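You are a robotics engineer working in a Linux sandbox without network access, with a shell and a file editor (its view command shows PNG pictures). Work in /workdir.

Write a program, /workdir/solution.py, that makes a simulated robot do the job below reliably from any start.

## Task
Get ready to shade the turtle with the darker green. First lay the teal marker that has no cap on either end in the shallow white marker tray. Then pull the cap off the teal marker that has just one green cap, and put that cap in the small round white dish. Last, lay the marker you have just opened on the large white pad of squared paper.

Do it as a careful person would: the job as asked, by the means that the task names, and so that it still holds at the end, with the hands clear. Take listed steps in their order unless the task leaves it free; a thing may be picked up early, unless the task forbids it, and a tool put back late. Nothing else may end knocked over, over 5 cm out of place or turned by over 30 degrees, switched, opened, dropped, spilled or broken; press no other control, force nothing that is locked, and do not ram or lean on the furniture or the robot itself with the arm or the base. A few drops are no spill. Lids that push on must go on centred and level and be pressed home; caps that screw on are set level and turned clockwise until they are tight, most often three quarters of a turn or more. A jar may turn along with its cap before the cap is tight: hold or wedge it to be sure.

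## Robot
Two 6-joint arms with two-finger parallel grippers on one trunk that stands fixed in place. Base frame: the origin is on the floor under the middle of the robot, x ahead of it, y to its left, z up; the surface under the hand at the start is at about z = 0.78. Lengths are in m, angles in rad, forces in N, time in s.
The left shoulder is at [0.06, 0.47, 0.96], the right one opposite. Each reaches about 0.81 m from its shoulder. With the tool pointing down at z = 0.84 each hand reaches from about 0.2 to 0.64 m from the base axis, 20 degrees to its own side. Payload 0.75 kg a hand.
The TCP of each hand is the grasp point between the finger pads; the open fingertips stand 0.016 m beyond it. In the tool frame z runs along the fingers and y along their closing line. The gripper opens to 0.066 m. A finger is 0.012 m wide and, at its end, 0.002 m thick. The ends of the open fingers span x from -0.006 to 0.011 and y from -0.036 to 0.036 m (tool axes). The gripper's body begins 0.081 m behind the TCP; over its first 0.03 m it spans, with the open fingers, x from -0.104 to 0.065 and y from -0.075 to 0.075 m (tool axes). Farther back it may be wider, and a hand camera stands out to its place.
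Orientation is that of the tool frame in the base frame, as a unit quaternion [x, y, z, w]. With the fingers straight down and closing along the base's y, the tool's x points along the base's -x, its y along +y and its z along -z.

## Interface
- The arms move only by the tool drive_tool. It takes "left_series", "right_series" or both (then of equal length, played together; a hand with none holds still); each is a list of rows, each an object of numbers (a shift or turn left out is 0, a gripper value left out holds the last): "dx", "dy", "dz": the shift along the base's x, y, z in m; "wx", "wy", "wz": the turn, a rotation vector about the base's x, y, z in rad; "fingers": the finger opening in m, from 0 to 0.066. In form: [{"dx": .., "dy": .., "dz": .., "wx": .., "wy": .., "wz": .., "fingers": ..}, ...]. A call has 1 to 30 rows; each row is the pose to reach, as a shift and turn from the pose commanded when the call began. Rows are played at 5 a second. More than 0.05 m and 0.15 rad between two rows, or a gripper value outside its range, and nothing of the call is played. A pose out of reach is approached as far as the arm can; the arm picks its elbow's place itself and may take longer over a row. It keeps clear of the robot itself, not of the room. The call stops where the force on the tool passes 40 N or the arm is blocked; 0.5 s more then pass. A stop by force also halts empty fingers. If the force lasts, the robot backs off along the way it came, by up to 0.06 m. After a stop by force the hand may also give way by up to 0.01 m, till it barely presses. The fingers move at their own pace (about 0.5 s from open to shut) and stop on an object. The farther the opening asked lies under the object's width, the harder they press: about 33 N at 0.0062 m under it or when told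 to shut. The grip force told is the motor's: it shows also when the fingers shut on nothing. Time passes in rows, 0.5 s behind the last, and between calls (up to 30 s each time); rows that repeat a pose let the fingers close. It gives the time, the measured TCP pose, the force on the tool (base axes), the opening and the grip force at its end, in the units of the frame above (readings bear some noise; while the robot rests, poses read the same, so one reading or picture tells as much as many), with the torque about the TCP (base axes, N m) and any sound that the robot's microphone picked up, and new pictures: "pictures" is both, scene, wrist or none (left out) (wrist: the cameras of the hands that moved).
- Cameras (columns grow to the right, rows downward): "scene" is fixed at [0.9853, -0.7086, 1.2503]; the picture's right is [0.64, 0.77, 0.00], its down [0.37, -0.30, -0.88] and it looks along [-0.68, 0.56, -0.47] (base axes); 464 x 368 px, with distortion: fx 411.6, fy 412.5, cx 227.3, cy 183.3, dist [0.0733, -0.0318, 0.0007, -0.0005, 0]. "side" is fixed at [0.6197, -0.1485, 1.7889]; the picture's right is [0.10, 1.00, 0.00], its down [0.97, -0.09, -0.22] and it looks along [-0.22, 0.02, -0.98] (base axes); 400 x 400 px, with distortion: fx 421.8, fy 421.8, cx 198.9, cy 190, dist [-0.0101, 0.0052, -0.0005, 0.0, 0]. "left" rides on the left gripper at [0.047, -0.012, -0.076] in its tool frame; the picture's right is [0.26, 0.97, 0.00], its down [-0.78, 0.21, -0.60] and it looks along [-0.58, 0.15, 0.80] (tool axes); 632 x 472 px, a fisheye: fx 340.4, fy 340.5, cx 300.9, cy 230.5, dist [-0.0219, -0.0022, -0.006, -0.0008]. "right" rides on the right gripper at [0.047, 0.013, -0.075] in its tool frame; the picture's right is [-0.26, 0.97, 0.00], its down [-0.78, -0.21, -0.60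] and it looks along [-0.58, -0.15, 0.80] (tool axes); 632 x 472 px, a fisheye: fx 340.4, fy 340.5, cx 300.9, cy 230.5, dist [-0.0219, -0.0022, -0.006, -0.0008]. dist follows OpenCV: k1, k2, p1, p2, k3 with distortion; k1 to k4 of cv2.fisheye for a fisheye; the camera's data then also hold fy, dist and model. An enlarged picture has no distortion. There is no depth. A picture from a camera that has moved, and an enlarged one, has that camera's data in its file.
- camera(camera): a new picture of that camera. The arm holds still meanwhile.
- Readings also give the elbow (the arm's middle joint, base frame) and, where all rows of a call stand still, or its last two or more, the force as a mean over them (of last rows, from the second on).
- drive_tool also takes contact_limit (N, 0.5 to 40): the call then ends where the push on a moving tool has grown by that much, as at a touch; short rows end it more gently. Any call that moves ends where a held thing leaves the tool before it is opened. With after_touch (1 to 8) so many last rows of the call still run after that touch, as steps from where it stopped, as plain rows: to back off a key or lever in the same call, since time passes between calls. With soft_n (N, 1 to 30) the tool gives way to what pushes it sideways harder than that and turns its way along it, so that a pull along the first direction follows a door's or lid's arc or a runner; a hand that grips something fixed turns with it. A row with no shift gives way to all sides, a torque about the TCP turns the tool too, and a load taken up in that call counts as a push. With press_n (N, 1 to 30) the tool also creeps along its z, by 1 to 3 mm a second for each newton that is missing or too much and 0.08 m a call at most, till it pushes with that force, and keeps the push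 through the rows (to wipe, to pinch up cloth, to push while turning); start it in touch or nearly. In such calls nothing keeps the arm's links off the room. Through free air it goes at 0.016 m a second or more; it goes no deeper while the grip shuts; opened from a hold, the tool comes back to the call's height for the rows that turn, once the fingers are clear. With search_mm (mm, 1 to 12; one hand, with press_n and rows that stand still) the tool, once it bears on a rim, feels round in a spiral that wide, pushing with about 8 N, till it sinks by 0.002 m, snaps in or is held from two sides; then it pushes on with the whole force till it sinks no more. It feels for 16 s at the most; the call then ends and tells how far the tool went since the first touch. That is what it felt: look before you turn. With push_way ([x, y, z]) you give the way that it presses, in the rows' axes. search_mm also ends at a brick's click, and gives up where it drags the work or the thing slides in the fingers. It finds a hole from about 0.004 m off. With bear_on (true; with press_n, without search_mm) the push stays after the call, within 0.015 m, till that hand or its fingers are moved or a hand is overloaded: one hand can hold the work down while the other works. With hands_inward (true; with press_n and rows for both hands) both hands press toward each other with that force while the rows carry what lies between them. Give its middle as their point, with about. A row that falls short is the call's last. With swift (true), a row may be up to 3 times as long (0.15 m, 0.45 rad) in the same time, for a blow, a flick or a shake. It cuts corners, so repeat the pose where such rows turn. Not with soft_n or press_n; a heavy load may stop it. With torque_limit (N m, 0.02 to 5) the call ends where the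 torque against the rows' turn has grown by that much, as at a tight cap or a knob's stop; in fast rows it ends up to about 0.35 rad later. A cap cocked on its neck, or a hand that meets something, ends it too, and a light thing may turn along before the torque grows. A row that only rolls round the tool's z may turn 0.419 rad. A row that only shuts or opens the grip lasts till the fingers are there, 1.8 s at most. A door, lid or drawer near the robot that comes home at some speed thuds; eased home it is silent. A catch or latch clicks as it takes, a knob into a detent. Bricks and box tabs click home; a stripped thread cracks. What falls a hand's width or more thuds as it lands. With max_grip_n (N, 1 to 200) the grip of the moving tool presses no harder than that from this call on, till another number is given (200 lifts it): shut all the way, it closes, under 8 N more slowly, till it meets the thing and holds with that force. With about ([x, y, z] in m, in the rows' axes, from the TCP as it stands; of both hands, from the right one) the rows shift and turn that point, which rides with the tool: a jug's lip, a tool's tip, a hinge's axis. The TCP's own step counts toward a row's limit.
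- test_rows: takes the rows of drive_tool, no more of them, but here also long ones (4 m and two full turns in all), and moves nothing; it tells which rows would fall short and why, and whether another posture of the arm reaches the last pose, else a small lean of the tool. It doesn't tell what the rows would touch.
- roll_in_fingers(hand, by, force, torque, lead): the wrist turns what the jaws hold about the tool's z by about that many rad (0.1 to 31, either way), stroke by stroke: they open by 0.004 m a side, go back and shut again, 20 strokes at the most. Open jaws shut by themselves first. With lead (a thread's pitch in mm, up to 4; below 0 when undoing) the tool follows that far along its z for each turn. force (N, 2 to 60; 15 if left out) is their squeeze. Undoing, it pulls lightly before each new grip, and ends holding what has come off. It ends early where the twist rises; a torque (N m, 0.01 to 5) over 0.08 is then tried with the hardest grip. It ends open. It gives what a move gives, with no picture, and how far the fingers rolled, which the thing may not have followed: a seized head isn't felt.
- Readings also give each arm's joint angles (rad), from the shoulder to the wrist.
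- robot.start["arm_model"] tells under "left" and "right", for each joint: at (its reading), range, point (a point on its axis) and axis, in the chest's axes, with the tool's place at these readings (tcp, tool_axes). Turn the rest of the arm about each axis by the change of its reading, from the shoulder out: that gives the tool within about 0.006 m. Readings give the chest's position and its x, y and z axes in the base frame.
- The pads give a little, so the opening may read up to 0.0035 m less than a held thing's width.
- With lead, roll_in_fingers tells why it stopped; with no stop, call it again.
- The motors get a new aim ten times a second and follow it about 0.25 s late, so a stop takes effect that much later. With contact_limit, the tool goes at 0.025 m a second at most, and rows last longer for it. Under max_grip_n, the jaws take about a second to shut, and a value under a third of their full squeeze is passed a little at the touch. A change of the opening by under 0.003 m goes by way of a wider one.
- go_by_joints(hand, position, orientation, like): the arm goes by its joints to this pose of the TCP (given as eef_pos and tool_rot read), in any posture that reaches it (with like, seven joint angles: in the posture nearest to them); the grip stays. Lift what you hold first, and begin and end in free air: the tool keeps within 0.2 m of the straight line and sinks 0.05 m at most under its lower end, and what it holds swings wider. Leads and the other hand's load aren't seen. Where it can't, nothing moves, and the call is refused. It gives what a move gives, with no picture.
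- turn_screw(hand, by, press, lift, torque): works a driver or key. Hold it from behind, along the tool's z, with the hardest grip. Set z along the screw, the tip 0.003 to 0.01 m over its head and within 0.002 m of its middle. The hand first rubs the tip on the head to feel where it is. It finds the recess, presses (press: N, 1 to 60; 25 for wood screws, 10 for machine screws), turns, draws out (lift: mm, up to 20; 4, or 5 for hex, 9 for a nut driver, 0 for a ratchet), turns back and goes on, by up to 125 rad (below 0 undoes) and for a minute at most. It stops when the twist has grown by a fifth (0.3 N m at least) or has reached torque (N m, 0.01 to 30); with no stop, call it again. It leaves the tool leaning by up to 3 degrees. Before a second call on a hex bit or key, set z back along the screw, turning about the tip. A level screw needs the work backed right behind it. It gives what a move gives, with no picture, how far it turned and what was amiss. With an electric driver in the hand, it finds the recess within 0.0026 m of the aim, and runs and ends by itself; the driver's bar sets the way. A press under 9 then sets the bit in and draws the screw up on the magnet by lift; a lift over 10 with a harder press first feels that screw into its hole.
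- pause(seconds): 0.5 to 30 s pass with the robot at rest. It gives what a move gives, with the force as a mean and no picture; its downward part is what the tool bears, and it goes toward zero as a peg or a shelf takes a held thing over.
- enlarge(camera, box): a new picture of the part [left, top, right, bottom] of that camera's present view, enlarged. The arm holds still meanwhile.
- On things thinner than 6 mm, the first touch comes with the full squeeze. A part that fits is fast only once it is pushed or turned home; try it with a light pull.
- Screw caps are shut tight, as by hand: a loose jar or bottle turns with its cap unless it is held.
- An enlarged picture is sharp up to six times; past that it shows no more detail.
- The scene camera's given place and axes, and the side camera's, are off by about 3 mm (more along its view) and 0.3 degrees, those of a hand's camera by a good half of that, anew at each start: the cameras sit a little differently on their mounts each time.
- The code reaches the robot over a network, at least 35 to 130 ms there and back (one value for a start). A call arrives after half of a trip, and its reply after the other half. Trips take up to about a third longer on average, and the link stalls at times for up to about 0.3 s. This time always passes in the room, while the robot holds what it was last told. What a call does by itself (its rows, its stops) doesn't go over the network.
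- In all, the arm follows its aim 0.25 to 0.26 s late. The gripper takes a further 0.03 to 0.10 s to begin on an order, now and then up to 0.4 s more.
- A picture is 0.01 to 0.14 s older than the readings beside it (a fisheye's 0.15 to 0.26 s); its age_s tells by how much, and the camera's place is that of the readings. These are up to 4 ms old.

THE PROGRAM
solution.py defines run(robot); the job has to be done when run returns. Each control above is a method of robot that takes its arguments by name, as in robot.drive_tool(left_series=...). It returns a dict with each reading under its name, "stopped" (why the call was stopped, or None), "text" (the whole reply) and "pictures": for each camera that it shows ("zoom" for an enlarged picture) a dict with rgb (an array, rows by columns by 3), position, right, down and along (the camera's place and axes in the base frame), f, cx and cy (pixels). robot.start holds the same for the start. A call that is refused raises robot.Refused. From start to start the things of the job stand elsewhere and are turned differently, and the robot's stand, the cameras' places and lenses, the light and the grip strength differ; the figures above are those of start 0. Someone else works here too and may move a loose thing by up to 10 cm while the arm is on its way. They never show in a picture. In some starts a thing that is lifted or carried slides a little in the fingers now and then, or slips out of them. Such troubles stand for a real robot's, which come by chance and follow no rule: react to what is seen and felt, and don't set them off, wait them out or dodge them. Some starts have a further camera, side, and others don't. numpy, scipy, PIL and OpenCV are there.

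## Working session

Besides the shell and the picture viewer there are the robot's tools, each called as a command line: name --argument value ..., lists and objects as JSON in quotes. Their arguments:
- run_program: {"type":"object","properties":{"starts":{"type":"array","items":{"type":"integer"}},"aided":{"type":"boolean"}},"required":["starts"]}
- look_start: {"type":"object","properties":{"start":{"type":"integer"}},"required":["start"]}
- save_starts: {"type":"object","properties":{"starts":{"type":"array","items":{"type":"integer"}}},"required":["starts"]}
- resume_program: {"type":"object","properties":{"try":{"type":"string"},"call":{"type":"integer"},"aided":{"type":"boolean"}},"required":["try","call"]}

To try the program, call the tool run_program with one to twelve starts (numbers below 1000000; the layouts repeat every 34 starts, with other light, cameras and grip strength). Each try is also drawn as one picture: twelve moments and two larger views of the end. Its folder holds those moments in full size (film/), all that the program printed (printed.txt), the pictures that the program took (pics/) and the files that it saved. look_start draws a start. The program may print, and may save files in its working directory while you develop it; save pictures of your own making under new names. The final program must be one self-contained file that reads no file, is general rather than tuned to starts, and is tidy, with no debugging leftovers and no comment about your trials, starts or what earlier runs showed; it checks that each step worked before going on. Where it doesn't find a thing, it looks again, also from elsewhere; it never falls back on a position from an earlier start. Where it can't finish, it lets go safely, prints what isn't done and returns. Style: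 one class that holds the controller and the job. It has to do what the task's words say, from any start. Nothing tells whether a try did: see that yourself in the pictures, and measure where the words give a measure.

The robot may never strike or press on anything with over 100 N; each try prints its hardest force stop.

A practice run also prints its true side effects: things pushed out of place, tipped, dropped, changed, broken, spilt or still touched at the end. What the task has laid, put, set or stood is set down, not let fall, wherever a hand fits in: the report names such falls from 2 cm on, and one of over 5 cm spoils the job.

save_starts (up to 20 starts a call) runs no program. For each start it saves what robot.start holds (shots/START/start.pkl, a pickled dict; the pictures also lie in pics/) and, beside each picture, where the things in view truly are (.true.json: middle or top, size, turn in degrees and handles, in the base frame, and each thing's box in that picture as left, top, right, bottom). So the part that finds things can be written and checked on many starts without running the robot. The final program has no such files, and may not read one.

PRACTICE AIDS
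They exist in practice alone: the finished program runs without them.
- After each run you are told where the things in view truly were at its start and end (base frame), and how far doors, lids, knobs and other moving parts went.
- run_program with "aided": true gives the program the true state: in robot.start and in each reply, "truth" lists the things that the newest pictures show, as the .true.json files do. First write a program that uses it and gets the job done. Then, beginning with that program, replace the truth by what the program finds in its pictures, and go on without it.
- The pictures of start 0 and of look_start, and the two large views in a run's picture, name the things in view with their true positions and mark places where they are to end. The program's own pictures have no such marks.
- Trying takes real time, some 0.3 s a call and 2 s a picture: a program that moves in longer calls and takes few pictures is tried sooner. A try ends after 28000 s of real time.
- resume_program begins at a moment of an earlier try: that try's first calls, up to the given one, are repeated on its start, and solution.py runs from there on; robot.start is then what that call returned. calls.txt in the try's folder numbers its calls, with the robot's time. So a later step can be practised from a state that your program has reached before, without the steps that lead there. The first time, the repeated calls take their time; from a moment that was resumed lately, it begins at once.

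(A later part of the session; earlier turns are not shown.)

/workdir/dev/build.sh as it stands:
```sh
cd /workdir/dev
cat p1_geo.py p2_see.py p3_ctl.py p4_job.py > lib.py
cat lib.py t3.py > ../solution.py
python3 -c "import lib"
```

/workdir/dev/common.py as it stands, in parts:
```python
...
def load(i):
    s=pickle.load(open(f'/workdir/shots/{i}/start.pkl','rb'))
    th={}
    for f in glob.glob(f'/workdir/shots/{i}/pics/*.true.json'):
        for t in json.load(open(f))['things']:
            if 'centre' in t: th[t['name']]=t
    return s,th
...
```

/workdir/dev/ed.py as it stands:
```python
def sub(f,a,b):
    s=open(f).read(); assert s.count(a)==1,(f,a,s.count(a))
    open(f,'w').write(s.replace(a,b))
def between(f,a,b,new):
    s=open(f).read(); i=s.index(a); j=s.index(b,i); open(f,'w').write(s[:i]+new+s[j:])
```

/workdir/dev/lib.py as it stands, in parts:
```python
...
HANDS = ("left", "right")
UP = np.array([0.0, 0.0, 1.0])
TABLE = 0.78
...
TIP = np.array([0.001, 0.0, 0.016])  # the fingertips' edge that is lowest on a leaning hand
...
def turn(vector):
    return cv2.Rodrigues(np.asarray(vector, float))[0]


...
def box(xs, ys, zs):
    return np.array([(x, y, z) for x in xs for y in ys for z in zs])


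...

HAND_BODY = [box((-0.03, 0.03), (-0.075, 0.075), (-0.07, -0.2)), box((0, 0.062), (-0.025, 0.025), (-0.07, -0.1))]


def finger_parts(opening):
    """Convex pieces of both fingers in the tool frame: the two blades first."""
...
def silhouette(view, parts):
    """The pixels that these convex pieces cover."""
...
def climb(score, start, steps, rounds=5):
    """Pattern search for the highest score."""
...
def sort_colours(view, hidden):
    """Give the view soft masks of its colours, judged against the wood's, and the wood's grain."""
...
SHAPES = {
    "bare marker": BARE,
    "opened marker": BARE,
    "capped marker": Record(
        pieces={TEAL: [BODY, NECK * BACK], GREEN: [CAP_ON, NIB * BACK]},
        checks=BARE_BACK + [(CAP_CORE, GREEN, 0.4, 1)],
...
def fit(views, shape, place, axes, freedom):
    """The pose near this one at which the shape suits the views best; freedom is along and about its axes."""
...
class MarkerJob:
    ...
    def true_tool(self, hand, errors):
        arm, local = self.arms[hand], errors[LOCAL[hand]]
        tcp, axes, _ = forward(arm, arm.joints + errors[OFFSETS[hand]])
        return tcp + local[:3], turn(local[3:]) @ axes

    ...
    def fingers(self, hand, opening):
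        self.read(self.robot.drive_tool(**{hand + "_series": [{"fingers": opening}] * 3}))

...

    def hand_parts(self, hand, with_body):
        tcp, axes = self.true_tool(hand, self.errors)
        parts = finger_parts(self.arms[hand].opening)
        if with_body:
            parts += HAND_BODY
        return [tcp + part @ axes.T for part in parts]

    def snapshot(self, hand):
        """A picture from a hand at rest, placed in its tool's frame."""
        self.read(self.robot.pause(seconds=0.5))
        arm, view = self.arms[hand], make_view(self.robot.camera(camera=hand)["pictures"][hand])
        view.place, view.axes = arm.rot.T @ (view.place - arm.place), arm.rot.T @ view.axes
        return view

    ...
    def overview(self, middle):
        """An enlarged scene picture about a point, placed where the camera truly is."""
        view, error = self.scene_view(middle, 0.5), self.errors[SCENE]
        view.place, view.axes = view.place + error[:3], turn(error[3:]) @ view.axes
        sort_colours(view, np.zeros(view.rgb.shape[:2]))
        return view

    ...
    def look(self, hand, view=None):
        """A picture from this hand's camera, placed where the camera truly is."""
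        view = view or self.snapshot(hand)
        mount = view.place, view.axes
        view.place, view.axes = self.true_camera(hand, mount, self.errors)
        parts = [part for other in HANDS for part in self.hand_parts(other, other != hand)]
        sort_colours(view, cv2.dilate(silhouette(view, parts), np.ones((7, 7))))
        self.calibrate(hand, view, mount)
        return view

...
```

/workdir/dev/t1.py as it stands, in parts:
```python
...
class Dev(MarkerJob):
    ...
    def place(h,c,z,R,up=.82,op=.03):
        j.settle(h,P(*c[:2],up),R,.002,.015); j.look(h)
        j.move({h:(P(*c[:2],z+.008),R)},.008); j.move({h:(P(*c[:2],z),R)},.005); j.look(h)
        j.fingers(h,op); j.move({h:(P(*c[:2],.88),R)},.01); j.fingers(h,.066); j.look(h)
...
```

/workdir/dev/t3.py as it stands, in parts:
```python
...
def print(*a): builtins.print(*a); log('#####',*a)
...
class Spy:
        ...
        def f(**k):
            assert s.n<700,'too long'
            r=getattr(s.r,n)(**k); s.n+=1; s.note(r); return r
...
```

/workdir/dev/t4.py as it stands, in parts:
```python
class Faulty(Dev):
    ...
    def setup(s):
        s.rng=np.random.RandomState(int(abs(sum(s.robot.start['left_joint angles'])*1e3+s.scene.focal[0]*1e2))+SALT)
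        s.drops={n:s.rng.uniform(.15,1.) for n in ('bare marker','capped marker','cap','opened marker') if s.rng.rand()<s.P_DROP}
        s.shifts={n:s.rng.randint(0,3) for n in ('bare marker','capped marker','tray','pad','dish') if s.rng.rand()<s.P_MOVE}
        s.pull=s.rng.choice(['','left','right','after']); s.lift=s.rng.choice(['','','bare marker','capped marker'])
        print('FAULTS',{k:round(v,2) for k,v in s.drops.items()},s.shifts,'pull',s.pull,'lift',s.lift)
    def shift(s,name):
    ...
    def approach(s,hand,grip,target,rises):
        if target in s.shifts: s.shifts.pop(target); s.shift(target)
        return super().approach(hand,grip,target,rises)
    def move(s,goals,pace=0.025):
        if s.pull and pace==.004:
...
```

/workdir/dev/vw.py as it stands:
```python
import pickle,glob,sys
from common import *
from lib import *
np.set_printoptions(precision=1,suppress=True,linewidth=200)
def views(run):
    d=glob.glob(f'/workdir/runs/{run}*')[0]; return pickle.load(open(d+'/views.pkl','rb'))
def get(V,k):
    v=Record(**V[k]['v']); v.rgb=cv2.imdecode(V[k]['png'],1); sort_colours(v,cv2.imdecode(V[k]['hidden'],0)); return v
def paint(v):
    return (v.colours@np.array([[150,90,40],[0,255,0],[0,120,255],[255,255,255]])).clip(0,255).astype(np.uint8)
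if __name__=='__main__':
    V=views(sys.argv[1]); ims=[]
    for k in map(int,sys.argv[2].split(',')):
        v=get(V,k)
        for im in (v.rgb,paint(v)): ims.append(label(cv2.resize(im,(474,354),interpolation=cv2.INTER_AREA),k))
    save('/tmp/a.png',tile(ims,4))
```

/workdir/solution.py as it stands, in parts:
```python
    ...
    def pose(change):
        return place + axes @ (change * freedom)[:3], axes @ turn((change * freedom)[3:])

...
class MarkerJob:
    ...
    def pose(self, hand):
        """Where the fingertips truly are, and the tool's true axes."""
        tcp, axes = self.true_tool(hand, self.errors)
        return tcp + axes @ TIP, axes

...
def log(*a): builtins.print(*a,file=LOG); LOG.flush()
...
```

View /tmp/a.png

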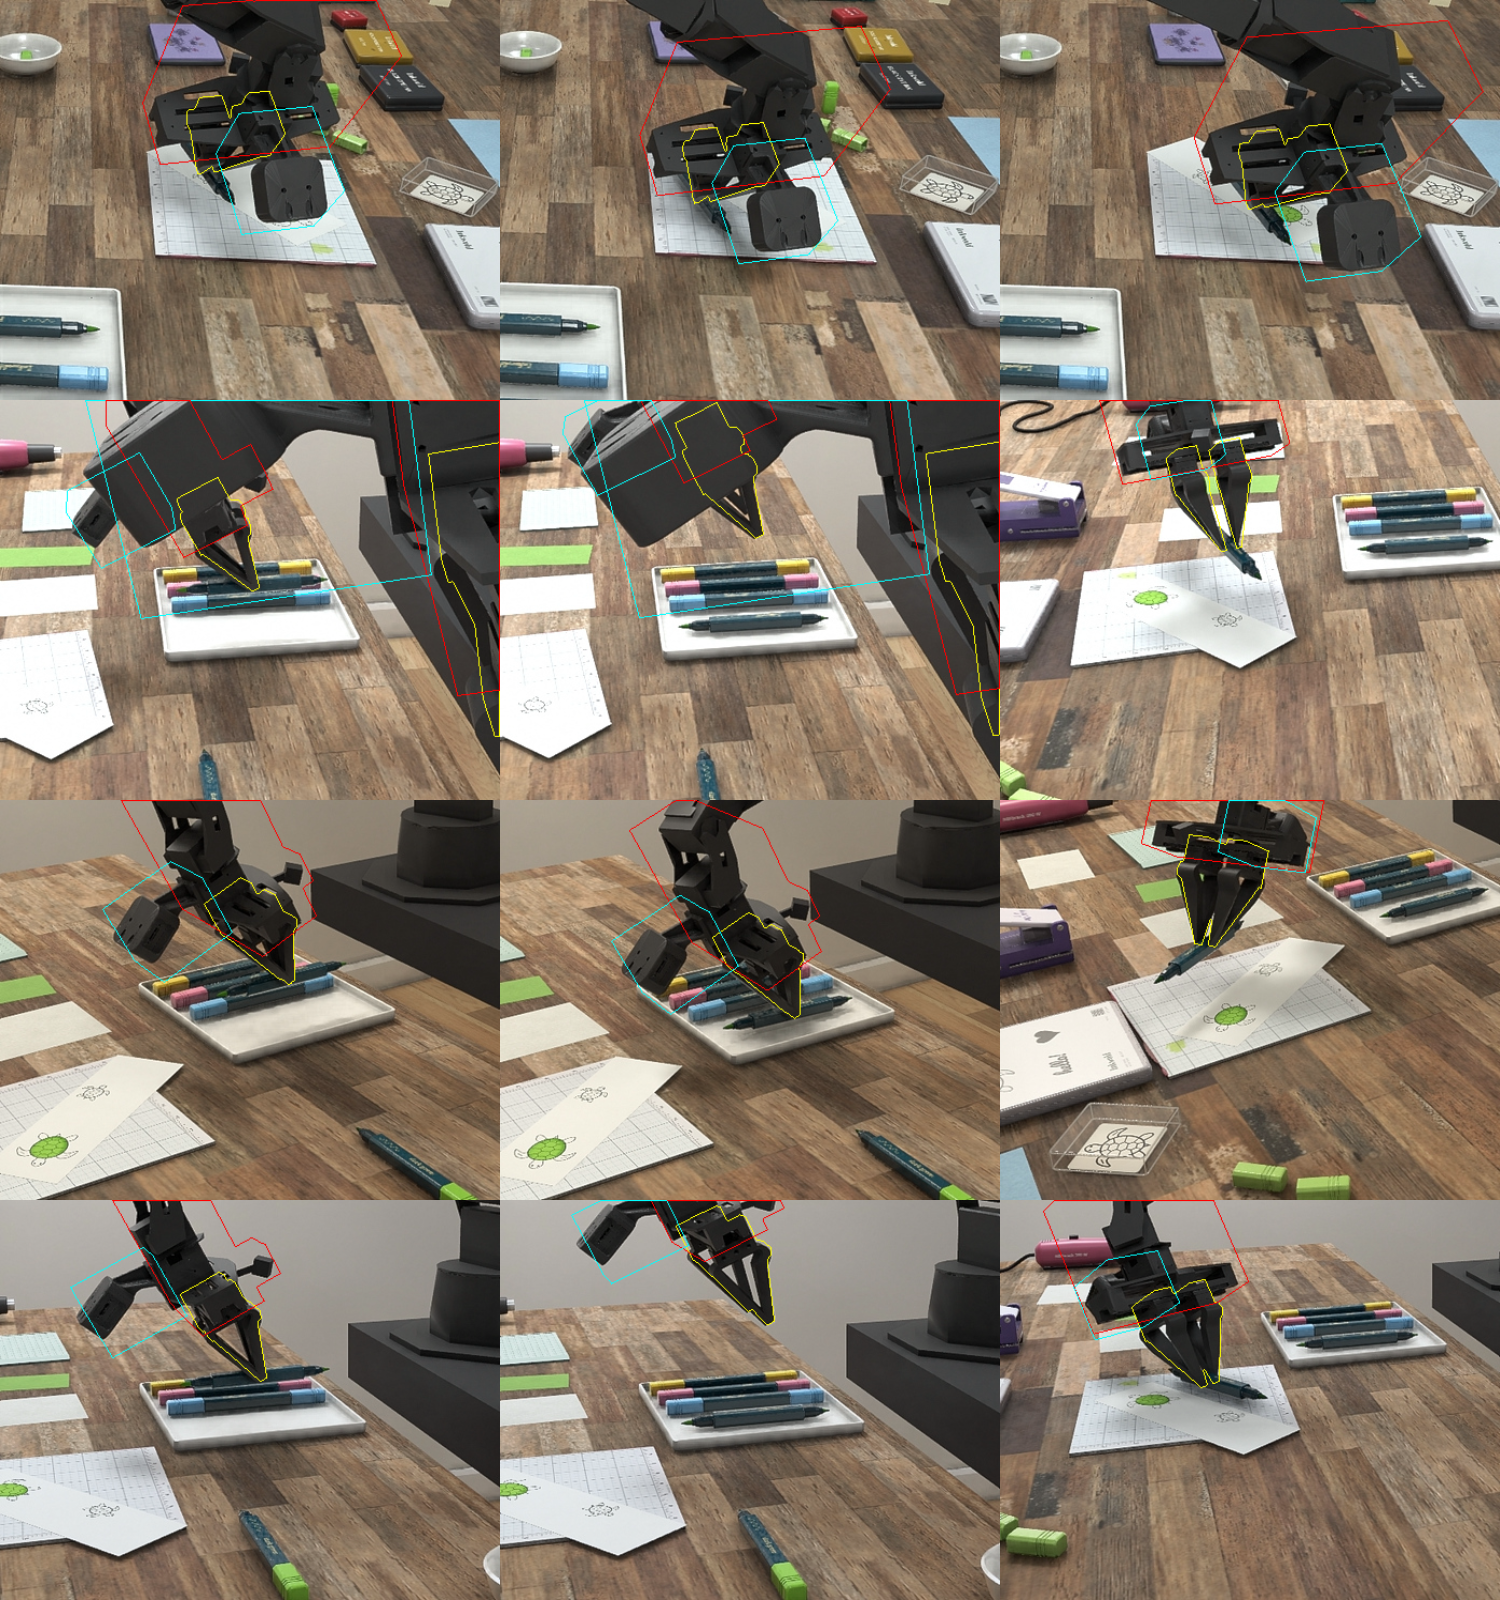

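```bash
cd /workdir/dev; cat > u10.py <<'E'
from cov import *
S=[]
for d,ks in (('019_start114',(40,46,42)),('017_start112',None),('017_start102',None),('017_start104',None)):
    V=pickle.load(open(f'/workdir/runs/{d}/views.pkl','rb'))
    ks=ks or [k for k in range(len(V)) if V[k]['hand']=='scene'][0:3:2]
    for k in ks:
        v=get(V,k); dark=np.where(v.rgb.max(2)<95,1.,-2.)
        P=[(t-a@TIP,a) for t,a in V[k]['pose'].values()]
        base=silhouette(v,[t+p@a.T for t,a in P for p in HAND_BODY]); dark[base>0]=0
        S.append((v,P,dark))
def shape(p): return box((-p[0],p[0]),(-p[1],p[1]),(-p[2],p[2]))@turn([0,p[5],0]).T+[p[3],0,p[4]]
def sc(p):
    return sum(d[silhouette(v,[t+shape(p)@a.T for t,a in P])>0].sum()/v.focal[0]**2 for v,P,d in S)
p=climb(sc,[.012,.021,.021,-.085,-.11,.4],[.004]*5+[.2],4); print(np.round(p,4).tolist()); print(np.round(shape(p),3).tolist())
E
python3 u10.py
```

```text
[0.0245, 0.0205, 0.01, -0.0835, -0.114, 0.45]
[[-0.11, -0.021, -0.112], [-0.101, -0.021, -0.094], [-0.11, 0.021, -0.112], [-0.101, 0.021, -0.094], [-0.066, -0.021, -0.134], [-0.057, -0.021, -0.116], [-0.066, 0.021, -0.134], [-0.057, 0.021, -0.116]]
```

```bash
cd /workdir/dev; python3 - <<'E'
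from ed import *
sub('p1_geo.py',"""HAND_BODY = [box((-0.03, 0.03), (-0.075, 0.075), (-0.07, -0.2)), box((0, 0.062), (-0.025, 0.025), (-0.07, -0.1))]
""","""HAND_BODY = [box((-0.03, 0.03), (-0.075, 0.075), (-0.07, -0.2)), box((0, 0.062), (-0.025, 0.025), (-0.07, -0.1)),
             box((-0.025, 0.025), (-0.022, 0.022), (-0.012, 0.012)) @ turn([0, 0.45, 0]).T + [-0.084, 0, -0.114]]
""")
between('p3_ctl.py',"""    def hand_parts(""","""    def snapshot(""","""    def hidden(self, view, own=None):
        \"\"\"The pixels that the hands hide. Of its own hand, a camera sees only the fingers.\"\"\"
        parts = []
        for hand, arm in self.arms.items():
            tcp, axes = self.true_tool(hand, self.errors)
            parts += [tcp + part @ axes.T for part in finger_parts(arm.opening) + ([] if hand == own else HAND_BODY)]
        return cv2.dilate(silhouette(view, parts), np.ones((7, 7)))

""")
sub('p3_ctl.py',"""        view.place, view.axes = view.place + error[:3], turn(error[3:]) @ view.axes
        sort_colours(view, np.zeros(view.rgb.shape[:2]))
""","""        view.place, view.axes = view.place + error[:3], turn(error[3:]) @ view.axes
        sort_colours(view, self.hidden(view))
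""")
sub('p3_ctl.py',"""        parts = [part for other in HANDS for part in self.hand_parts(other, other != hand)]
        sort_colours(view, cv2.dilate(silhouette(view, parts), np.ones((7, 7))))
""","""        sort_colours(view, self.hidden(view, hand))
""")
E
sh build.sh; grep -n hand_parts lib.py t3.py t4.py; cat vw.py | head -30; cat > u11.py <<'E'
from cov import *
TN={'tray':'marker tray','pad':'grid paper pad'}
for d in sorted(glob.glob('/workdir/runs/01*/views.pkl'))[int(sys.argv[1])::2]:
    V=pickle.load(open(d,'rb')); o=[]
    for k in range(9,len(V)):
        if V[k]['hand']!='scene' or V[k-1]['hand']!='right': continue
        tip=V[k]['pose']['right'][0]; T=V[k]['truth']
        name=min(TN,key=lambda n:np.linalg.norm(tip-T[TN[n]]['centre'])); t=T[TN[name]]
        if tip[2]>.84 : continue
        a,b=get(V,k-1),get(V,k); r=[]
        for masked in (0,1):
            if masked:
                parts=[]
                for h in HANDS:
                    p,ax=V[k]['pose'][h]; parts+=[p-ax@TIP+q@ax.T for q in finger_parts(V[k]['opening'][h])+HAND_BODY]
                sort_colours(b,cv2.dilate(silhouette(b,parts),np.ones((7,7))))
            sh=SHAPES[name]; f=fit([a,b],sh,np.r_[t['centre'][:2],TABLE+sh.rest],turn(UP*np.radians(t['yaw'])),[.01,.01,0,0,0,.1])
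            r.append(f"{f.match:.2f}/{f.seen:.2f}{'L' if f.likely else '-'}{'c' if f.checked else '?'}{np.linalg.norm((f.place-t['centre'])[:2])*1000:.0f}")
        o.append(name[0]+' '+'>'.join(r))
    print(d.split('/')[-2],' | '.join(o[:5]),flush=True)
E
(timeout 500 python3 u11.py 0 > /tmp/u11.txt 2>&1 &); timeout 500 python3 u11.py 1; sleep 5; cat /tmp/u11.txt
```

```text
import pickle,glob,sys
from common import *
from lib import *
np.set_printoptions(precision=1,suppress=True,linewidth=200)
def views(run):
    d=glob.glob(f'/workdir/runs/{run}*')[0]; return pickle.load(open(d+'/views.pkl','rb'))
def get(V,k):
    v=Record(**V[k]['v']); v.rgb=cv2.imdecode(V[k]['png'],1); sort_colours(v,cv2.imdecode(V[k]['hidden'],0)); return v
def paint(v):
    return (v.colours@np.array([[150,90,40],[0,255,0],[0,120,255],[255,255,255]])).clip(0,255).astype(np.uint8)
if __name__=='__main__':
    V=views(sys.argv[1]); ims=[]
    for k in map(int,sys.argv[2].split(',')):
        v=get(V,k)
        for im in (v.rgb,paint(v)): ims.append(label(cv2.resize(im,(474,354),interpolation=cv2.INTER_AREA),k))
    save('/tmp/a.png',tile(ims,4))
012_start19 t 0.83/0.95Lc2>0.83/0.92Lc2 | t 0.85/0.84Lc2>0.85/0.75Lc2 | p 0.82/0.91Lc2>0.91/0.82Lc2 | p 0.88/0.83Lc2>0.91/0.70Lc2
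012_start21 t 0.84/0.96Lc1>0.84/0.94Lc1 | t 0.90/0.93Lc1>0.90/0.90Lc1 | p 0.85/0.95Lc1>0.87/0.91Lc0 | p 0.87/0.81Lc0>0.88/0.76Lc0
012_start24 t 0.80/0.94Lc6>0.80/0.94Lc6 | t 0.77/0.92Lc6>0.79/0.89Lc6 | p 0.84/0.97Lc4>0.84/0.95Lc4 | p 0.85/0.92Lc4>0.85/0.91Lc4
015_start24 t 0.77/0.95Lc6>0.78/0.95Lc6 | t 0.78/0.91Lc6>0.78/0.89Lc6 | p 0.83/0.96Lc4>0.83/0.95Lc4 | p 0.85/0.92Lc4>0.85/0.91Lc4
015_start34 p 0.68/0.90Lc4>0.68/0.78Lc4 | p 0.79/0.91Lc2>0.79/0.89Lc2 | p 0.78/0.88Lc3>0.78/0.80Lc3
015_start36 t 0.78/0.78Lc1>0.81/0.72Lc1 | t 0.77/0.67Lc1>0.82/0.57Lc1 | p 0.83/0.70Lc3>0.85/0.52Lc3 | p 0.86/0.76Lc3>0.90/0.62L?3 | p 0.87/0.69Lc3>0.91/0.55L?4
015_start38 p 0.85/0.96Lc7>0.86/0.93Lc7 | p 0.86/0.92Lc8>0.87/0.88Lc8
017_start102 t 0.71/0.95Lc2>0.71/0.93Lc2 | t 0.70/0.94Lc3>0.72/0.93Lc3 | t 0.75/0.84Lc3>0.79/0.79Lc3 | p 0.72/0.99Lc3>0.72/0.99Lc3 | p 0.75/0.95Lc3>0.75/0.94Lc3
017_start112 t 0.82/0.95Lc4>0.83/0.94Lc4 | t 0.80/0.92Lc4>0.82/0.89Lc4 | p 0.89/0.99Lc3>0.89/0.99Lc3 | p 0.88/0.99Lc3>0.89/0.98Lc3 | p 0.89/0.96Lc3>0.89/0.95Lc3
012_start18 t 0.80/1.00Lc3>0.80/0.99Lc3 | t 0.86/0.96Lc3>0.86/0.95Lc3 | p 0.84/0.99Lc3>0.86/0.98Lc3 | p 0.86/0.93Lc3>0.86/0.87Lc3
012_start20 t 0.72/0.95Lc2>0.73/0.94Lc2 | t 0.73/0.90Lc2>0.76/0.85Lc2 | p 0.80/0.99Lc3>0.80/0.99Lc3 | p 0.82/0.95Lc3>0.81/0.94Lc3
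012_start23 t 0.75/0.98Lc4>0.76/0.98Lc4 | t 0.85/0.94Lc5>0.85/0.91Lc5 | p 0.90/0.91Lc6>0.91/0.88Lc6 | p 0.87/0.79Lc6>0.90/0.70Lc6
012_start25 t 0.73/0.97Lc6>0.74/0.97Lc6 | t 0.80/0.99Lc6>0.80/0.99Lc6 | t 0.81/0.96Lc6>0.81/0.95Lc6 | p 0.70/0.99Lc1>0.70/0.98Lc1 | p 0.73/0.99Lc2>0.73/0.99Lc2
015_start33 t 0.80/0.97Lc6>0.80/0.97Lc6 | t 0.77/0.98Lc6>0.77/0.97Lc6 | t 0.86/0.94Lc6>0.87/0.90Lc6 | p 0.83/0.78Lc4>0.86/0.73Lc4 | p 0.83/0.87Lc5>0.85/0.82Lc5
015_start35 p 0.81/0.97Lc2>0.82/0.97Lc2 | p 0.80/0.85Lc2>0.82/0.78Lc2
015_start37 t 0.72/0.89Lc3>0.72/0.89Lc3 | t 0.78/0.85Lc2>0.78/0.84Lc2 | t 0.77/0.81Lc2>0.81/0.72Lc2 | p 0.81/0.95Lc2>0.81/0.90Lc2 | p 0.85/0.97Lc2>0.85/0.90Lc2
015_start39 p 0.76/1.00Lc8>0.76/0.99Lc8 | p 0.75/0.91Lc8>0.76/0.87Lc8
017_start104 t 0.69/0.96Lc3>0.70/0.95Lc3 | t 0.76/0.93Lc4>0.77/0.89Lc4 | p 0.86/0.99Lc2>0.86/0.99Lc2 | p 0.87/0.95Lc3>0.87/0.94Lc3
```

```bash
cd /workdir/dev; python3 - <<'E'
from ed import *
sub('t4.py',"""        print('FAULTS',""","""        s.hide=s.rng.choice(['bare marker','capped marker','tray','pad','dish'],2,replace=False).tolist(); s.hiding=None
        if abs(s.scene.place[1]+.0)<9 and PLAIN(s): s.drops={}; s.shifts={}; s.pull=s.lift=''; s.hide=[]
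        print('FAULTS',s.hide,""")
sub('t4.py',"""        return super().approach(hand,grip,target,rises)
""","""        s.hiding=(hand,target) if target in s.hide else None
        try: return super().approach(hand,grip,target,rises)
        finally: s.hiding=None
    def identify(s,name,views,middle,radius):
        if s.hiding and s.hiding[1]==name and s.pose(s.hiding[0])[0][2]<TABLE+.022:
            log('##### FAULT hidden',name); return None
        return super().identify(name,views,middle,radius)
""")
sub('t4.py',"SALT=0","""SALT=1
def PLAIN(s): return np.allclose(s.robot.truth.get('grid paper pad',{}).get('centre',[0,0,0])[:2],[.55,-.161],atol=.002)""")
E
sh build.sh; cat t4.py >> ../solution.py; python3 -c "import sys; sys.path.insert(0,'..'); import solution"
```

```text
(no output)
```

run_program --starts '[114,40,41,42,43,44]' --aided true

```text
start 114: the program ran to its end; ended at 365 s after 159 calls; force stops 0; side effects: none; picture: runs/020_start114/film.png
truly, at the start (base frame, m): light green marker middle [0.32, -0.185, 0.786], turned 0.0 degrees; marker tray top [0.33, -0.42, 0.782], turned 90.0 degrees; dark green marker middle [0.4, -0.065, 0.787], turned 0.0 degrees; dark green brush tip cap middle [0.4, -0.018, 0.787], turned 0.0 degrees; bead dish top [0.319, 0.154, 0.787], turned 136.0 degrees; grid paper pad middle [0.55, -0.161, 0.782], turned -91.0 degrees; bead dish middle [0.319, 0.154, 0.797], turned 136.0 degrees; sky blue fine tip cap middle [0.39, -0.423, 0.791], turned -91.0 degrees; sky blue marker middle [0.313, -0.422, 0.791], turned 89.0 degrees; pink fine tip cap middle [0.392, -0.461, 0.791], turned -90.0 degrees; marker tray middle [0.33, -0.42, 0.786], turned 90.0 degrees; pink marker middle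 [0.315, -0.461, 0.791], turned 90.0 degrees; yellow fine tip cap middle [0.394, -0.499, 0.791], turned -89.0 degrees; sky blue brush tip cap middle [0.266, -0.421, 0.791], turned 89.0 degrees; turtle card strip middle [0.545, -0.128, 0.784]; yellow marker middle [0.317, -0.5, 0.791], turned 91.0 degrees
truly, at the end (base frame, m): light green marker middle [0.341, -0.367, 0.79], turned -90.0 degrees; marker tray top [0.33, -0.42, 0.782], turned 90.0 degrees; dark green marker middle [0.498, -0.153, 0.79], turned 15.0 degrees; dark green brush tip cap middle [0.319, 0.155, 0.794], turned -1.0 degrees; bead dish top [0.319, 0.154, 0.787], turned 136.0 degrees; grid paper pad middle [0.55, -0.161, 0.782], turned -91.0 degrees; sky blue fine tip cap middle [0.39, -0.423, 0.791], turned -91.0 degrees; pink fine tip cap middle [0.392, -0.461, 0.791], turned -90.0 degrees; sky blue marker middle [0.313, -0.422, 0.791], turned 89.0 degrees; pink marker middle [0.315, -0.461, 0.791], turned 90.0 degrees; marker tray middle [0.33, -0.42, 0.786], turned 90.0 degrees; yellow fine tip cap middle [0.394, -0.499, 0.791], turned -89.0 degrees; yellow marker middle [0.317, -0.5, 0.791], turned 91.0 degrees; bead dish middle [0.319, 0.154, 0.797], turned 136.0 degrees; sky blue brush tip cap middle [0.266, -0.421, 0.791], turned 89.0 degrees; pink brush tip cap middle [0.268, -0.461, 0.791], turned 90.0 degrees
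truly, parts that move: spray button slides from 0 (shut) to 6 (open) mm: -0 at the start, -0 to -0 on the way, -0 at the end; turtle stamp case lid turns from 0 (shut) to 178 (open) degrees: -0 at the start, -0 to -0 on the way, -0 at the end
FAULTS [] {} {} pull  lift 
The job is done.

start 40: the program ran to its end; ended at 518 s after 245 calls; force stops 0; side effects: none; picture: runs/020_start40/film.png
truly, at the start (base frame, m): light green marker middle [0.32, -0.185, 0.786], turned 0.0 degrees; marker tray top [0.33, -0.42, 0.782], turned 90.0 degrees; dark green marker middle [0.4, -0.065, 0.787], turned 0.0 degrees; dark green brush tip cap middle [0.4, -0.018, 0.787], turned 0.0 degrees; bead dish top [0.365, 0.19, 0.787], turned -148.0 degrees; grid paper pad middle [0.553, -0.204, 0.782], turned -107.0 degrees; bead dish middle [0.365, 0.19, 0.797], turned -148.0 degrees; sky blue marker middle [0.313, -0.422, 0.791], turned 89.0 degrees; sky blue fine tip cap middle [0.39, -0.423, 0.791], turned -91.0 degrees; marker tray middle [0.33, -0.42, 0.786], turned 90.0 degrees; sky blue brush tip cap middle [0.266, -0.421, 0.791], turned 89.0 degrees; stamp scrubber middle [0.525, 0.24, 0.786], turned -88.0 degrees; pink marker middle [0.315, -0.461, 0.791], turned 90.0 degrees; pink fine tip cap middle [0.392, -0.461, 0.791], turned -90.0 degrees; pink brush tip cap middle [0.268, -0.461, 0.791], turned 90.0 degrees; turtle card strip middle [0.557, -0.171, 0.784]
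truly, at the end (base frame, m): light green marker middle [0.31, -0.369, 0.791], turned 143.0 degrees; marker tray top [0.33, -0.42, 0.782], turned 90.0 degrees; dark green marker middle [0.515, -0.199, 0.79], turned 20.0 degrees; dark green brush tip cap middle [0.366, 0.19, 0.794], turned 1.0 degrees; bead dish top [0.365, 0.19, 0.787], turned -148.0 degrees; grid paper pad middle [0.553, -0.204, 0.782], turned -107.0 degrees; sky blue fine tip cap middle [0.39, -0.423, 0.791], turned -91.0 degrees; pink fine tip cap middle [0.392, -0.461, 0.791], turned -90.0 degrees; sky blue marker middle [0.313, -0.422, 0.791], turned 89.0 degrees; spray button middle [0.53, 0.375, 0.892], slid to -0.0 (shut 0.0, open 0.006); pink marker middle [0.315, -0.461, 0.791], turned 90.0 degrees; marker tray middle [0.33, -0.42, 0.786], turned 90.0 degrees; yellow fine tip cap middle [0.394, -0.499, 0.791], turned -89.0 degrees; bead dish middle [0.365, 0.19, 0.797], turned -148.0 degrees; yellow marker middle [0.317, -0.5, 0.791], turned 91.0 degrees; sky blue brush tip cap middle [0.266, -0.421, 0.791], turned 89.0 degrees
truly, parts that move: spray button slides from 0 (shut) to 6 (open) mm: -0 at the start, -0 to -0 on the way, -0 at the end; turtle stamp case lid turns from 0 (shut) to 178 (open) degrees: -0 at the start, -0 to -0 on the way, -0 at the end
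FAULTS ['tray', 'pad'] {'bare marker': 0.85, 'capped marker': 0.75} {'tray': 2} pull  lift 
The bare marker has slipped out of the right hand.
Setback: a move was cut short.
The capped marker has slipped out of the right hand.
Setback: a move was cut short.
The job is done.

start 41: the program ran to its end; ended at 483 s after 224 calls; force stops 0; side effects: none; picture: runs/020_start41/film.png
truly, at the start (base frame, m): light green marker middle [0.37, -0.185, 0.786], turned 0.0 degrees; marker tray top [0.38, -0.42, 0.782], turned 90.0 degrees; dark green marker middle [0.45, -0.065, 0.787], turned 0.0 degrees; dark green brush tip cap middle [0.45, -0.018, 0.787], turned 0.0 degrees; bead dish top [0.357, 0.19, 0.787], turned 97.0 degrees; grid paper pad middle [0.629, -0.346, 0.782], turned 100.0 degrees; bead dish middle [0.357, 0.19, 0.797], turned 97.0 degrees; sky blue brush tip cap middle [0.316, -0.421, 0.791], turned 89.0 degrees; sky blue marker middle [0.363, -0.422, 0.791], turned 89.0 degrees; marker tray middle [0.38, -0.42, 0.786], turned 90.0 degrees; pink brush tip cap middle [0.318, -0.461, 0.791], turned 90.0 degrees; pink marker middle [0.365, -0.461, 0.791], turned 90.0 degrees; sky blue fine tip cap middle [0.44, -0.423, 0.791], turned -91.0 degrees; pink fine tip cap middle [0.442, -0.461, 0.791], turned -90.0 degrees; yellow brush tip cap middle [0.32, -0.501, 0.791], turned 91.0 degrees; yellow marker middle [0.367, -0.5, 0.791], turned 91.0 degrees
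truly, at the end (base frame, m): light green marker middle [0.394, -0.369, 0.79], turned -91.0 degrees; marker tray top [0.38, -0.42, 0.782], turned 90.0 degrees; dark green marker middle [0.654, -0.31, 0.792], turned -34.0 degrees; dark green brush tip cap middle [0.357, 0.189, 0.794], turned -2.0 degrees; bead dish top [0.357, 0.19, 0.787], turned 97.0 degrees; grid paper pad middle [0.629, -0.346, 0.782], turned 100.0 degrees; sky blue marker middle [0.363, -0.422, 0.791], turned 89.0 degrees; pink marker middle [0.365, -0.461, 0.791], turned 90.0 degrees; sky blue fine tip cap middle [0.44, -0.423, 0.791], turned -91.0 degrees; marker tray middle [0.38, -0.42, 0.786], turned 90.0 degrees; sky blue brush tip cap middle [0.316, -0.421, 0.791], turned 89.0 degrees; pink fine tip cap middle [0.442, -0.461, 0.791], turned -90.0 degrees; bead dish middle [0.357, 0.19, 0.797], turned 97.0 degrees; pink brush tip cap middle [0.318, -0.461, 0.791], turned 90.0 degrees; yellow marker middle [0.367, -0.5, 0.791], turned 91.0 degrees; yellow fine tip cap middle [0.444, -0.499, 0.791], turned -89.0 degrees
truly, parts that move: spray button slides from 0 (shut) to 6 (open) mm: -0 at the start, -0 to -0 on the way, -0 at the end; turtle stamp case lid turns from 0 (shut) to 178 (open) degrees: -0 at the start, -0 to -0 on the way, -0 at the end; square punch ram slides from 0 (shut) to 8 (open) mm: -0 at the start, -0 to -0 on the way, -0 at the end; square punch lever turns from 0 (shut) to 20 (open) degrees: -0 at the start, -0 to -0 on the way, -0 at the end
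FAULTS ['capped marker', 'bare marker'] {'opened marker': 0.61} {'dish': 2} pull  lift 
The opened marker has slipped out of the right hand.
Setback: a move was cut short.
The job is done.

start 42: the program ran to its end; ended at 394 s after 185 calls; force stops 0; side effects: none; picture: runs/020_start42/film.png
truly, at the start (base frame, m): light green marker middle [0.32, -0.135, 0.786], turned 0.0 degrees; marker tray top [0.33, -0.37, 0.782], turned 90.0 degrees; dark green marker middle [0.4, -0.015, 0.787], turned 0.0 degrees; dark green brush tip cap middle [0.4, 0.032, 0.787], turned 0.0 degrees; bead dish top [0.272, 0.043, 0.787], turned -73.0 degrees; grid paper pad middle [0.548, -0.161, 0.782], turned 165.0 degrees; bead dish middle [0.272, 0.043, 0.797], turned -73.0 degrees; sky blue marker middle [0.313, -0.372, 0.791], turned 89.0 degrees; sky blue fine tip cap middle [0.39, -0.373, 0.791], turned -91.0 degrees; marker tray middle [0.33, -0.37, 0.786], turned 90.0 degrees; sky blue brush tip cap middle [0.266, -0.371, 0.791], turned 89.0 degrees; pink marker middle [0.315, -0.411, 0.791], turned 90.0 degrees; pink fine tip cap middle [0.392, -0.411, 0.791], turned -90.0 degrees; pink brush tip cap middle [0.268, -0.411, 0.791], turned 90.0 degrees; yellow marker middle [0.317, -0.45, 0.791], turned 91.0 degrees; yellow fine tip cap middle [0.394, -0.449, 0.791], turned -89.0 degrees
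truly, at the end (base frame, m): light green marker middle [0.342, -0.319, 0.79], turned -90.0 degrees; marker tray top [0.33, -0.37, 0.782], turned 90.0 degrees; dark green marker middle [0.505, -0.131, 0.79], turned -18.0 degrees; dark green brush tip cap middle [0.273, 0.044, 0.794], turned 0.0 degrees; bead dish top [0.272, 0.043, 0.787], turned -73.0 degrees; grid paper pad middle [0.548, -0.161, 0.782], turned 165.0 degrees; pink fine tip cap middle [0.392, -0.411, 0.791], turned -90.0 degrees; sky blue fine tip cap middle [0.39, -0.373, 0.791], turned -91.0 degrees; yellow fine tip cap middle [0.394, -0.449, 0.791], turned -89.0 degrees; pink marker middle [0.315, -0.411, 0.791], turned 90.0 degrees; yellow marker middle [0.317, -0.45, 0.791], turned 91.0 degrees; sky blue marker middle [0.313, -0.372, 0.791], turned 89.0 degrees; marker tray middle [0.33, -0.37, 0.786], turned 90.0 degrees; pink brush tip cap middle [0.268, -0.411, 0.791], turned 90.0 degrees; yellow brush tip cap middle [0.27, -0.451, 0.791], turned 91.0 degrees; sky blue brush tip cap middle [0.266, -0.371, 0.791], turned 89.0 degrees
truly, parts that move: spray button slides from 0 (shut) to 6 (open) mm: -0 at the start, -0 to -0 on the way, -0 at the end; turtle stamp case lid turns from 0 (shut) to 178 (open) degrees: -0 at the start, -0 to -0 on the way, -0 at the end
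FAULTS [] {} {} pull  lift 
The job is done.

start 43: the program ran to its end; ended at 578 s after 271 calls; force stops 0; side effects: none; picture: runs/020_start43/film.png
truly, at the start (base frame, m): light green marker middle [0.37, -0.185, 0.786], turned 0.0 degrees; marker tray top [0.38, -0.42, 0.782], turned 90.0 degrees; dark green marker middle [0.45, -0.065, 0.787], turned 0.0 degrees; dark green brush tip cap middle [0.45, -0.018, 0.787], turned 0.0 degrees; bead dish top [0.328, 0.139, 0.787], turned 163.0 degrees; grid paper pad middle [0.607, -0.267, 0.782], turned -67.0 degrees; sky blue marker middle [0.363, -0.422, 0.791], turned 89.0 degrees; sky blue fine tip cap middle [0.44, -0.423, 0.791], turned -91.0 degrees; pink marker middle [0.365, -0.461, 0.791], turned 90.0 degrees; marker tray middle [0.38, -0.42, 0.786], turned 90.0 degrees; pink fine tip cap middle [0.442, -0.461, 0.791], turned -90.0 degrees; sky blue brush tip cap middle [0.316, -0.421, 0.791], turned 89.0 degrees; bead dish middle [0.328, 0.139, 0.797], turned 163.0 degrees; pink brush tip cap middle [0.318, -0.461, 0.791], turned 90.0 degrees; yellow marker middle [0.367, -0.5, 0.791], turned 91.0 degrees; yellow fine tip cap middle [0.444, -0.499, 0.791], turned -89.0 degrees
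truly, at the end (base frame, m): light green marker middle [0.404, -0.354, 0.79], turned -59.0 degrees; marker tray top [0.38, -0.42, 0.782], turned 90.0 degrees; dark green marker middle [0.576, -0.276, 0.79], turned -1.0 degrees; dark green brush tip cap middle [0.331, 0.137, 0.794], turned 20.0 degrees; bead dish top [0.328, 0.139, 0.787], turned 163.0 degrees; grid paper pad middle [0.607, -0.267, 0.782], turned -67.0 degrees; sky blue marker middle [0.363, -0.422, 0.791], turned 89.0 degrees; pink marker middle [0.365, -0.461, 0.791], turned 90.0 degrees; sky blue fine tip cap middle [0.44, -0.423, 0.791], turned -91.0 degrees; marker tray middle [0.38, -0.42, 0.786], turned 90.0 degrees; sky blue brush tip cap middle [0.316, -0.421, 0.791], turned 89.0 degrees; pink fine tip cap middle [0.442, -0.461, 0.791], turned -90.0 degrees; pink brush tip cap middle [0.318, -0.461, 0.791], turned 90.0 degrees; yellow marker middle [0.367, -0.5, 0.791], turned 91.0 degrees; yellow fine tip cap middle [0.444, -0.499, 0.791], turned -89.0 degrees; yellow brush tip cap middle [0.32, -0.501, 0.791], turned 91.0 degrees
truly, parts that move: spray button slides from 0 (shut) to 6 (open) mm: -0 at the start, -0 to -0 on the way, -0 at the end; turtle stamp case lid turns from 0 (shut) to 178 (open) degrees: -0 at the start, -0 to -0 on the way, -0 at the end
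FAULTS ['tray', 'pad'] {'bare marker': 0.71, 'capped marker': 0.43, 'opened marker': 0.54} {'capped marker': 1} pull after lift 
The bare marker has slipped out of the right hand.
Setback: a move was cut short.
The capped marker has slipped out of the right hand.
Setback: a move was cut short.
The cap has slipped out of the left hand.
Setback: a move was cut short.
The opened marker has slipped out of the right hand.
Setback: a move was cut short.
The job is done.

start 44: the program ran to its end; ended at 504 s after 242 calls; force stops 0; side effects: none; picture: runs/020_start44/film.png
truly, at the start (base frame, m): light green marker middle [0.32, -0.185, 0.786], turned 0.0 degrees; marker tray top [0.33, -0.42, 0.782], turned 90.0 degrees; dark green marker middle [0.4, -0.065, 0.787], turned 0.0 degrees; dark green brush tip cap middle [0.4, -0.018, 0.787], turned 0.0 degrees; bead dish top [0.259, 0.045, 0.787], turned -164.0 degrees; grid paper pad middle [0.573, -0.29, 0.782], turned -84.0 degrees; bead dish middle [0.259, 0.045, 0.797], turned -164.0 degrees; pink fine tip cap middle [0.392, -0.461, 0.791], turned -90.0 degrees; yellow fine tip cap middle [0.394, -0.499, 0.791], turned -89.0 degrees; sky blue fine tip cap middle [0.39, -0.423, 0.791], turned -91.0 degrees; pink marker middle [0.315, -0.461, 0.791], turned 90.0 degrees; yellow marker middle [0.317, -0.5, 0.791], turned 91.0 degrees; sky blue marker middle [0.313, -0.422, 0.791], turned 89.0 degrees; marker tray middle [0.33, -0.42, 0.786], turned 90.0 degrees; pink brush tip cap middle [0.268, -0.461, 0.791], turned 90.0 degrees; yellow brush tip cap middle [0.27, -0.501, 0.791], turned 91.0 degrees
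truly, at the end (base frame, m): light green marker middle [0.339, -0.368, 0.79], turned 91.0 degrees; marker tray top [0.33, -0.42, 0.782], turned 90.0 degrees; dark green marker middle [0.518, -0.289, 0.79], turned 23.0 degrees; dark green brush tip cap middle [0.26, 0.045, 0.794], turned -1.0 degrees; bead dish top [0.259, 0.045, 0.787], turned -164.0 degrees; grid paper pad middle [0.573, -0.29, 0.782], turned -84.0 degrees; sky blue fine tip cap middle [0.389, -0.423, 0.791], turned -91.0 degrees; spray button middle [0.53, 0.375, 0.892], slid to -0.0 (shut 0.0, open 0.006); pink fine tip cap middle [0.391, -0.461, 0.791], turned -90.0 degrees; sky blue marker middle [0.313, -0.422, 0.791], turned 89.0 degrees; pink marker middle [0.315, -0.461, 0.791], turned 90.0 degrees; marker tray middle [0.33, -0.42, 0.786], turned 90.0 degrees; yellow fine tip cap middle [0.393, -0.499, 0.791], turned -89.0 degrees; yellow marker middle [0.317, -0.5, 0.791], turned 91.0 degrees; sky blue brush tip cap middle [0.266, -0.421, 0.791], turned 89.0 degrees; pink brush tip cap middle [0.268, -0.461, 0.791], turned 90.0 degrees
truly, parts that move: spray button slides from 0 (shut) to 6 (open) mm: -0 at the start, -0 to -0 on the way, -0 at the end; turtle stamp case lid turns from 0 (shut) to 178 (open) degrees: -0 at the start, -0 to -0 on the way, -0 at the end; square punch ram slides from 0 (shut) to 8 (open) mm: -0 at the start, -0 to -0 on the way, -0 at the end
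FAULTS ['tray', 'bare marker'] {'bare marker': 0.95} {'bare marker': 1, 'capped marker': 0, 'tray': 0, 'pad': 0} pull  lift 
The bare marker has slipped out of the right hand.
Setback: a move was cut short.
The job is done.
```

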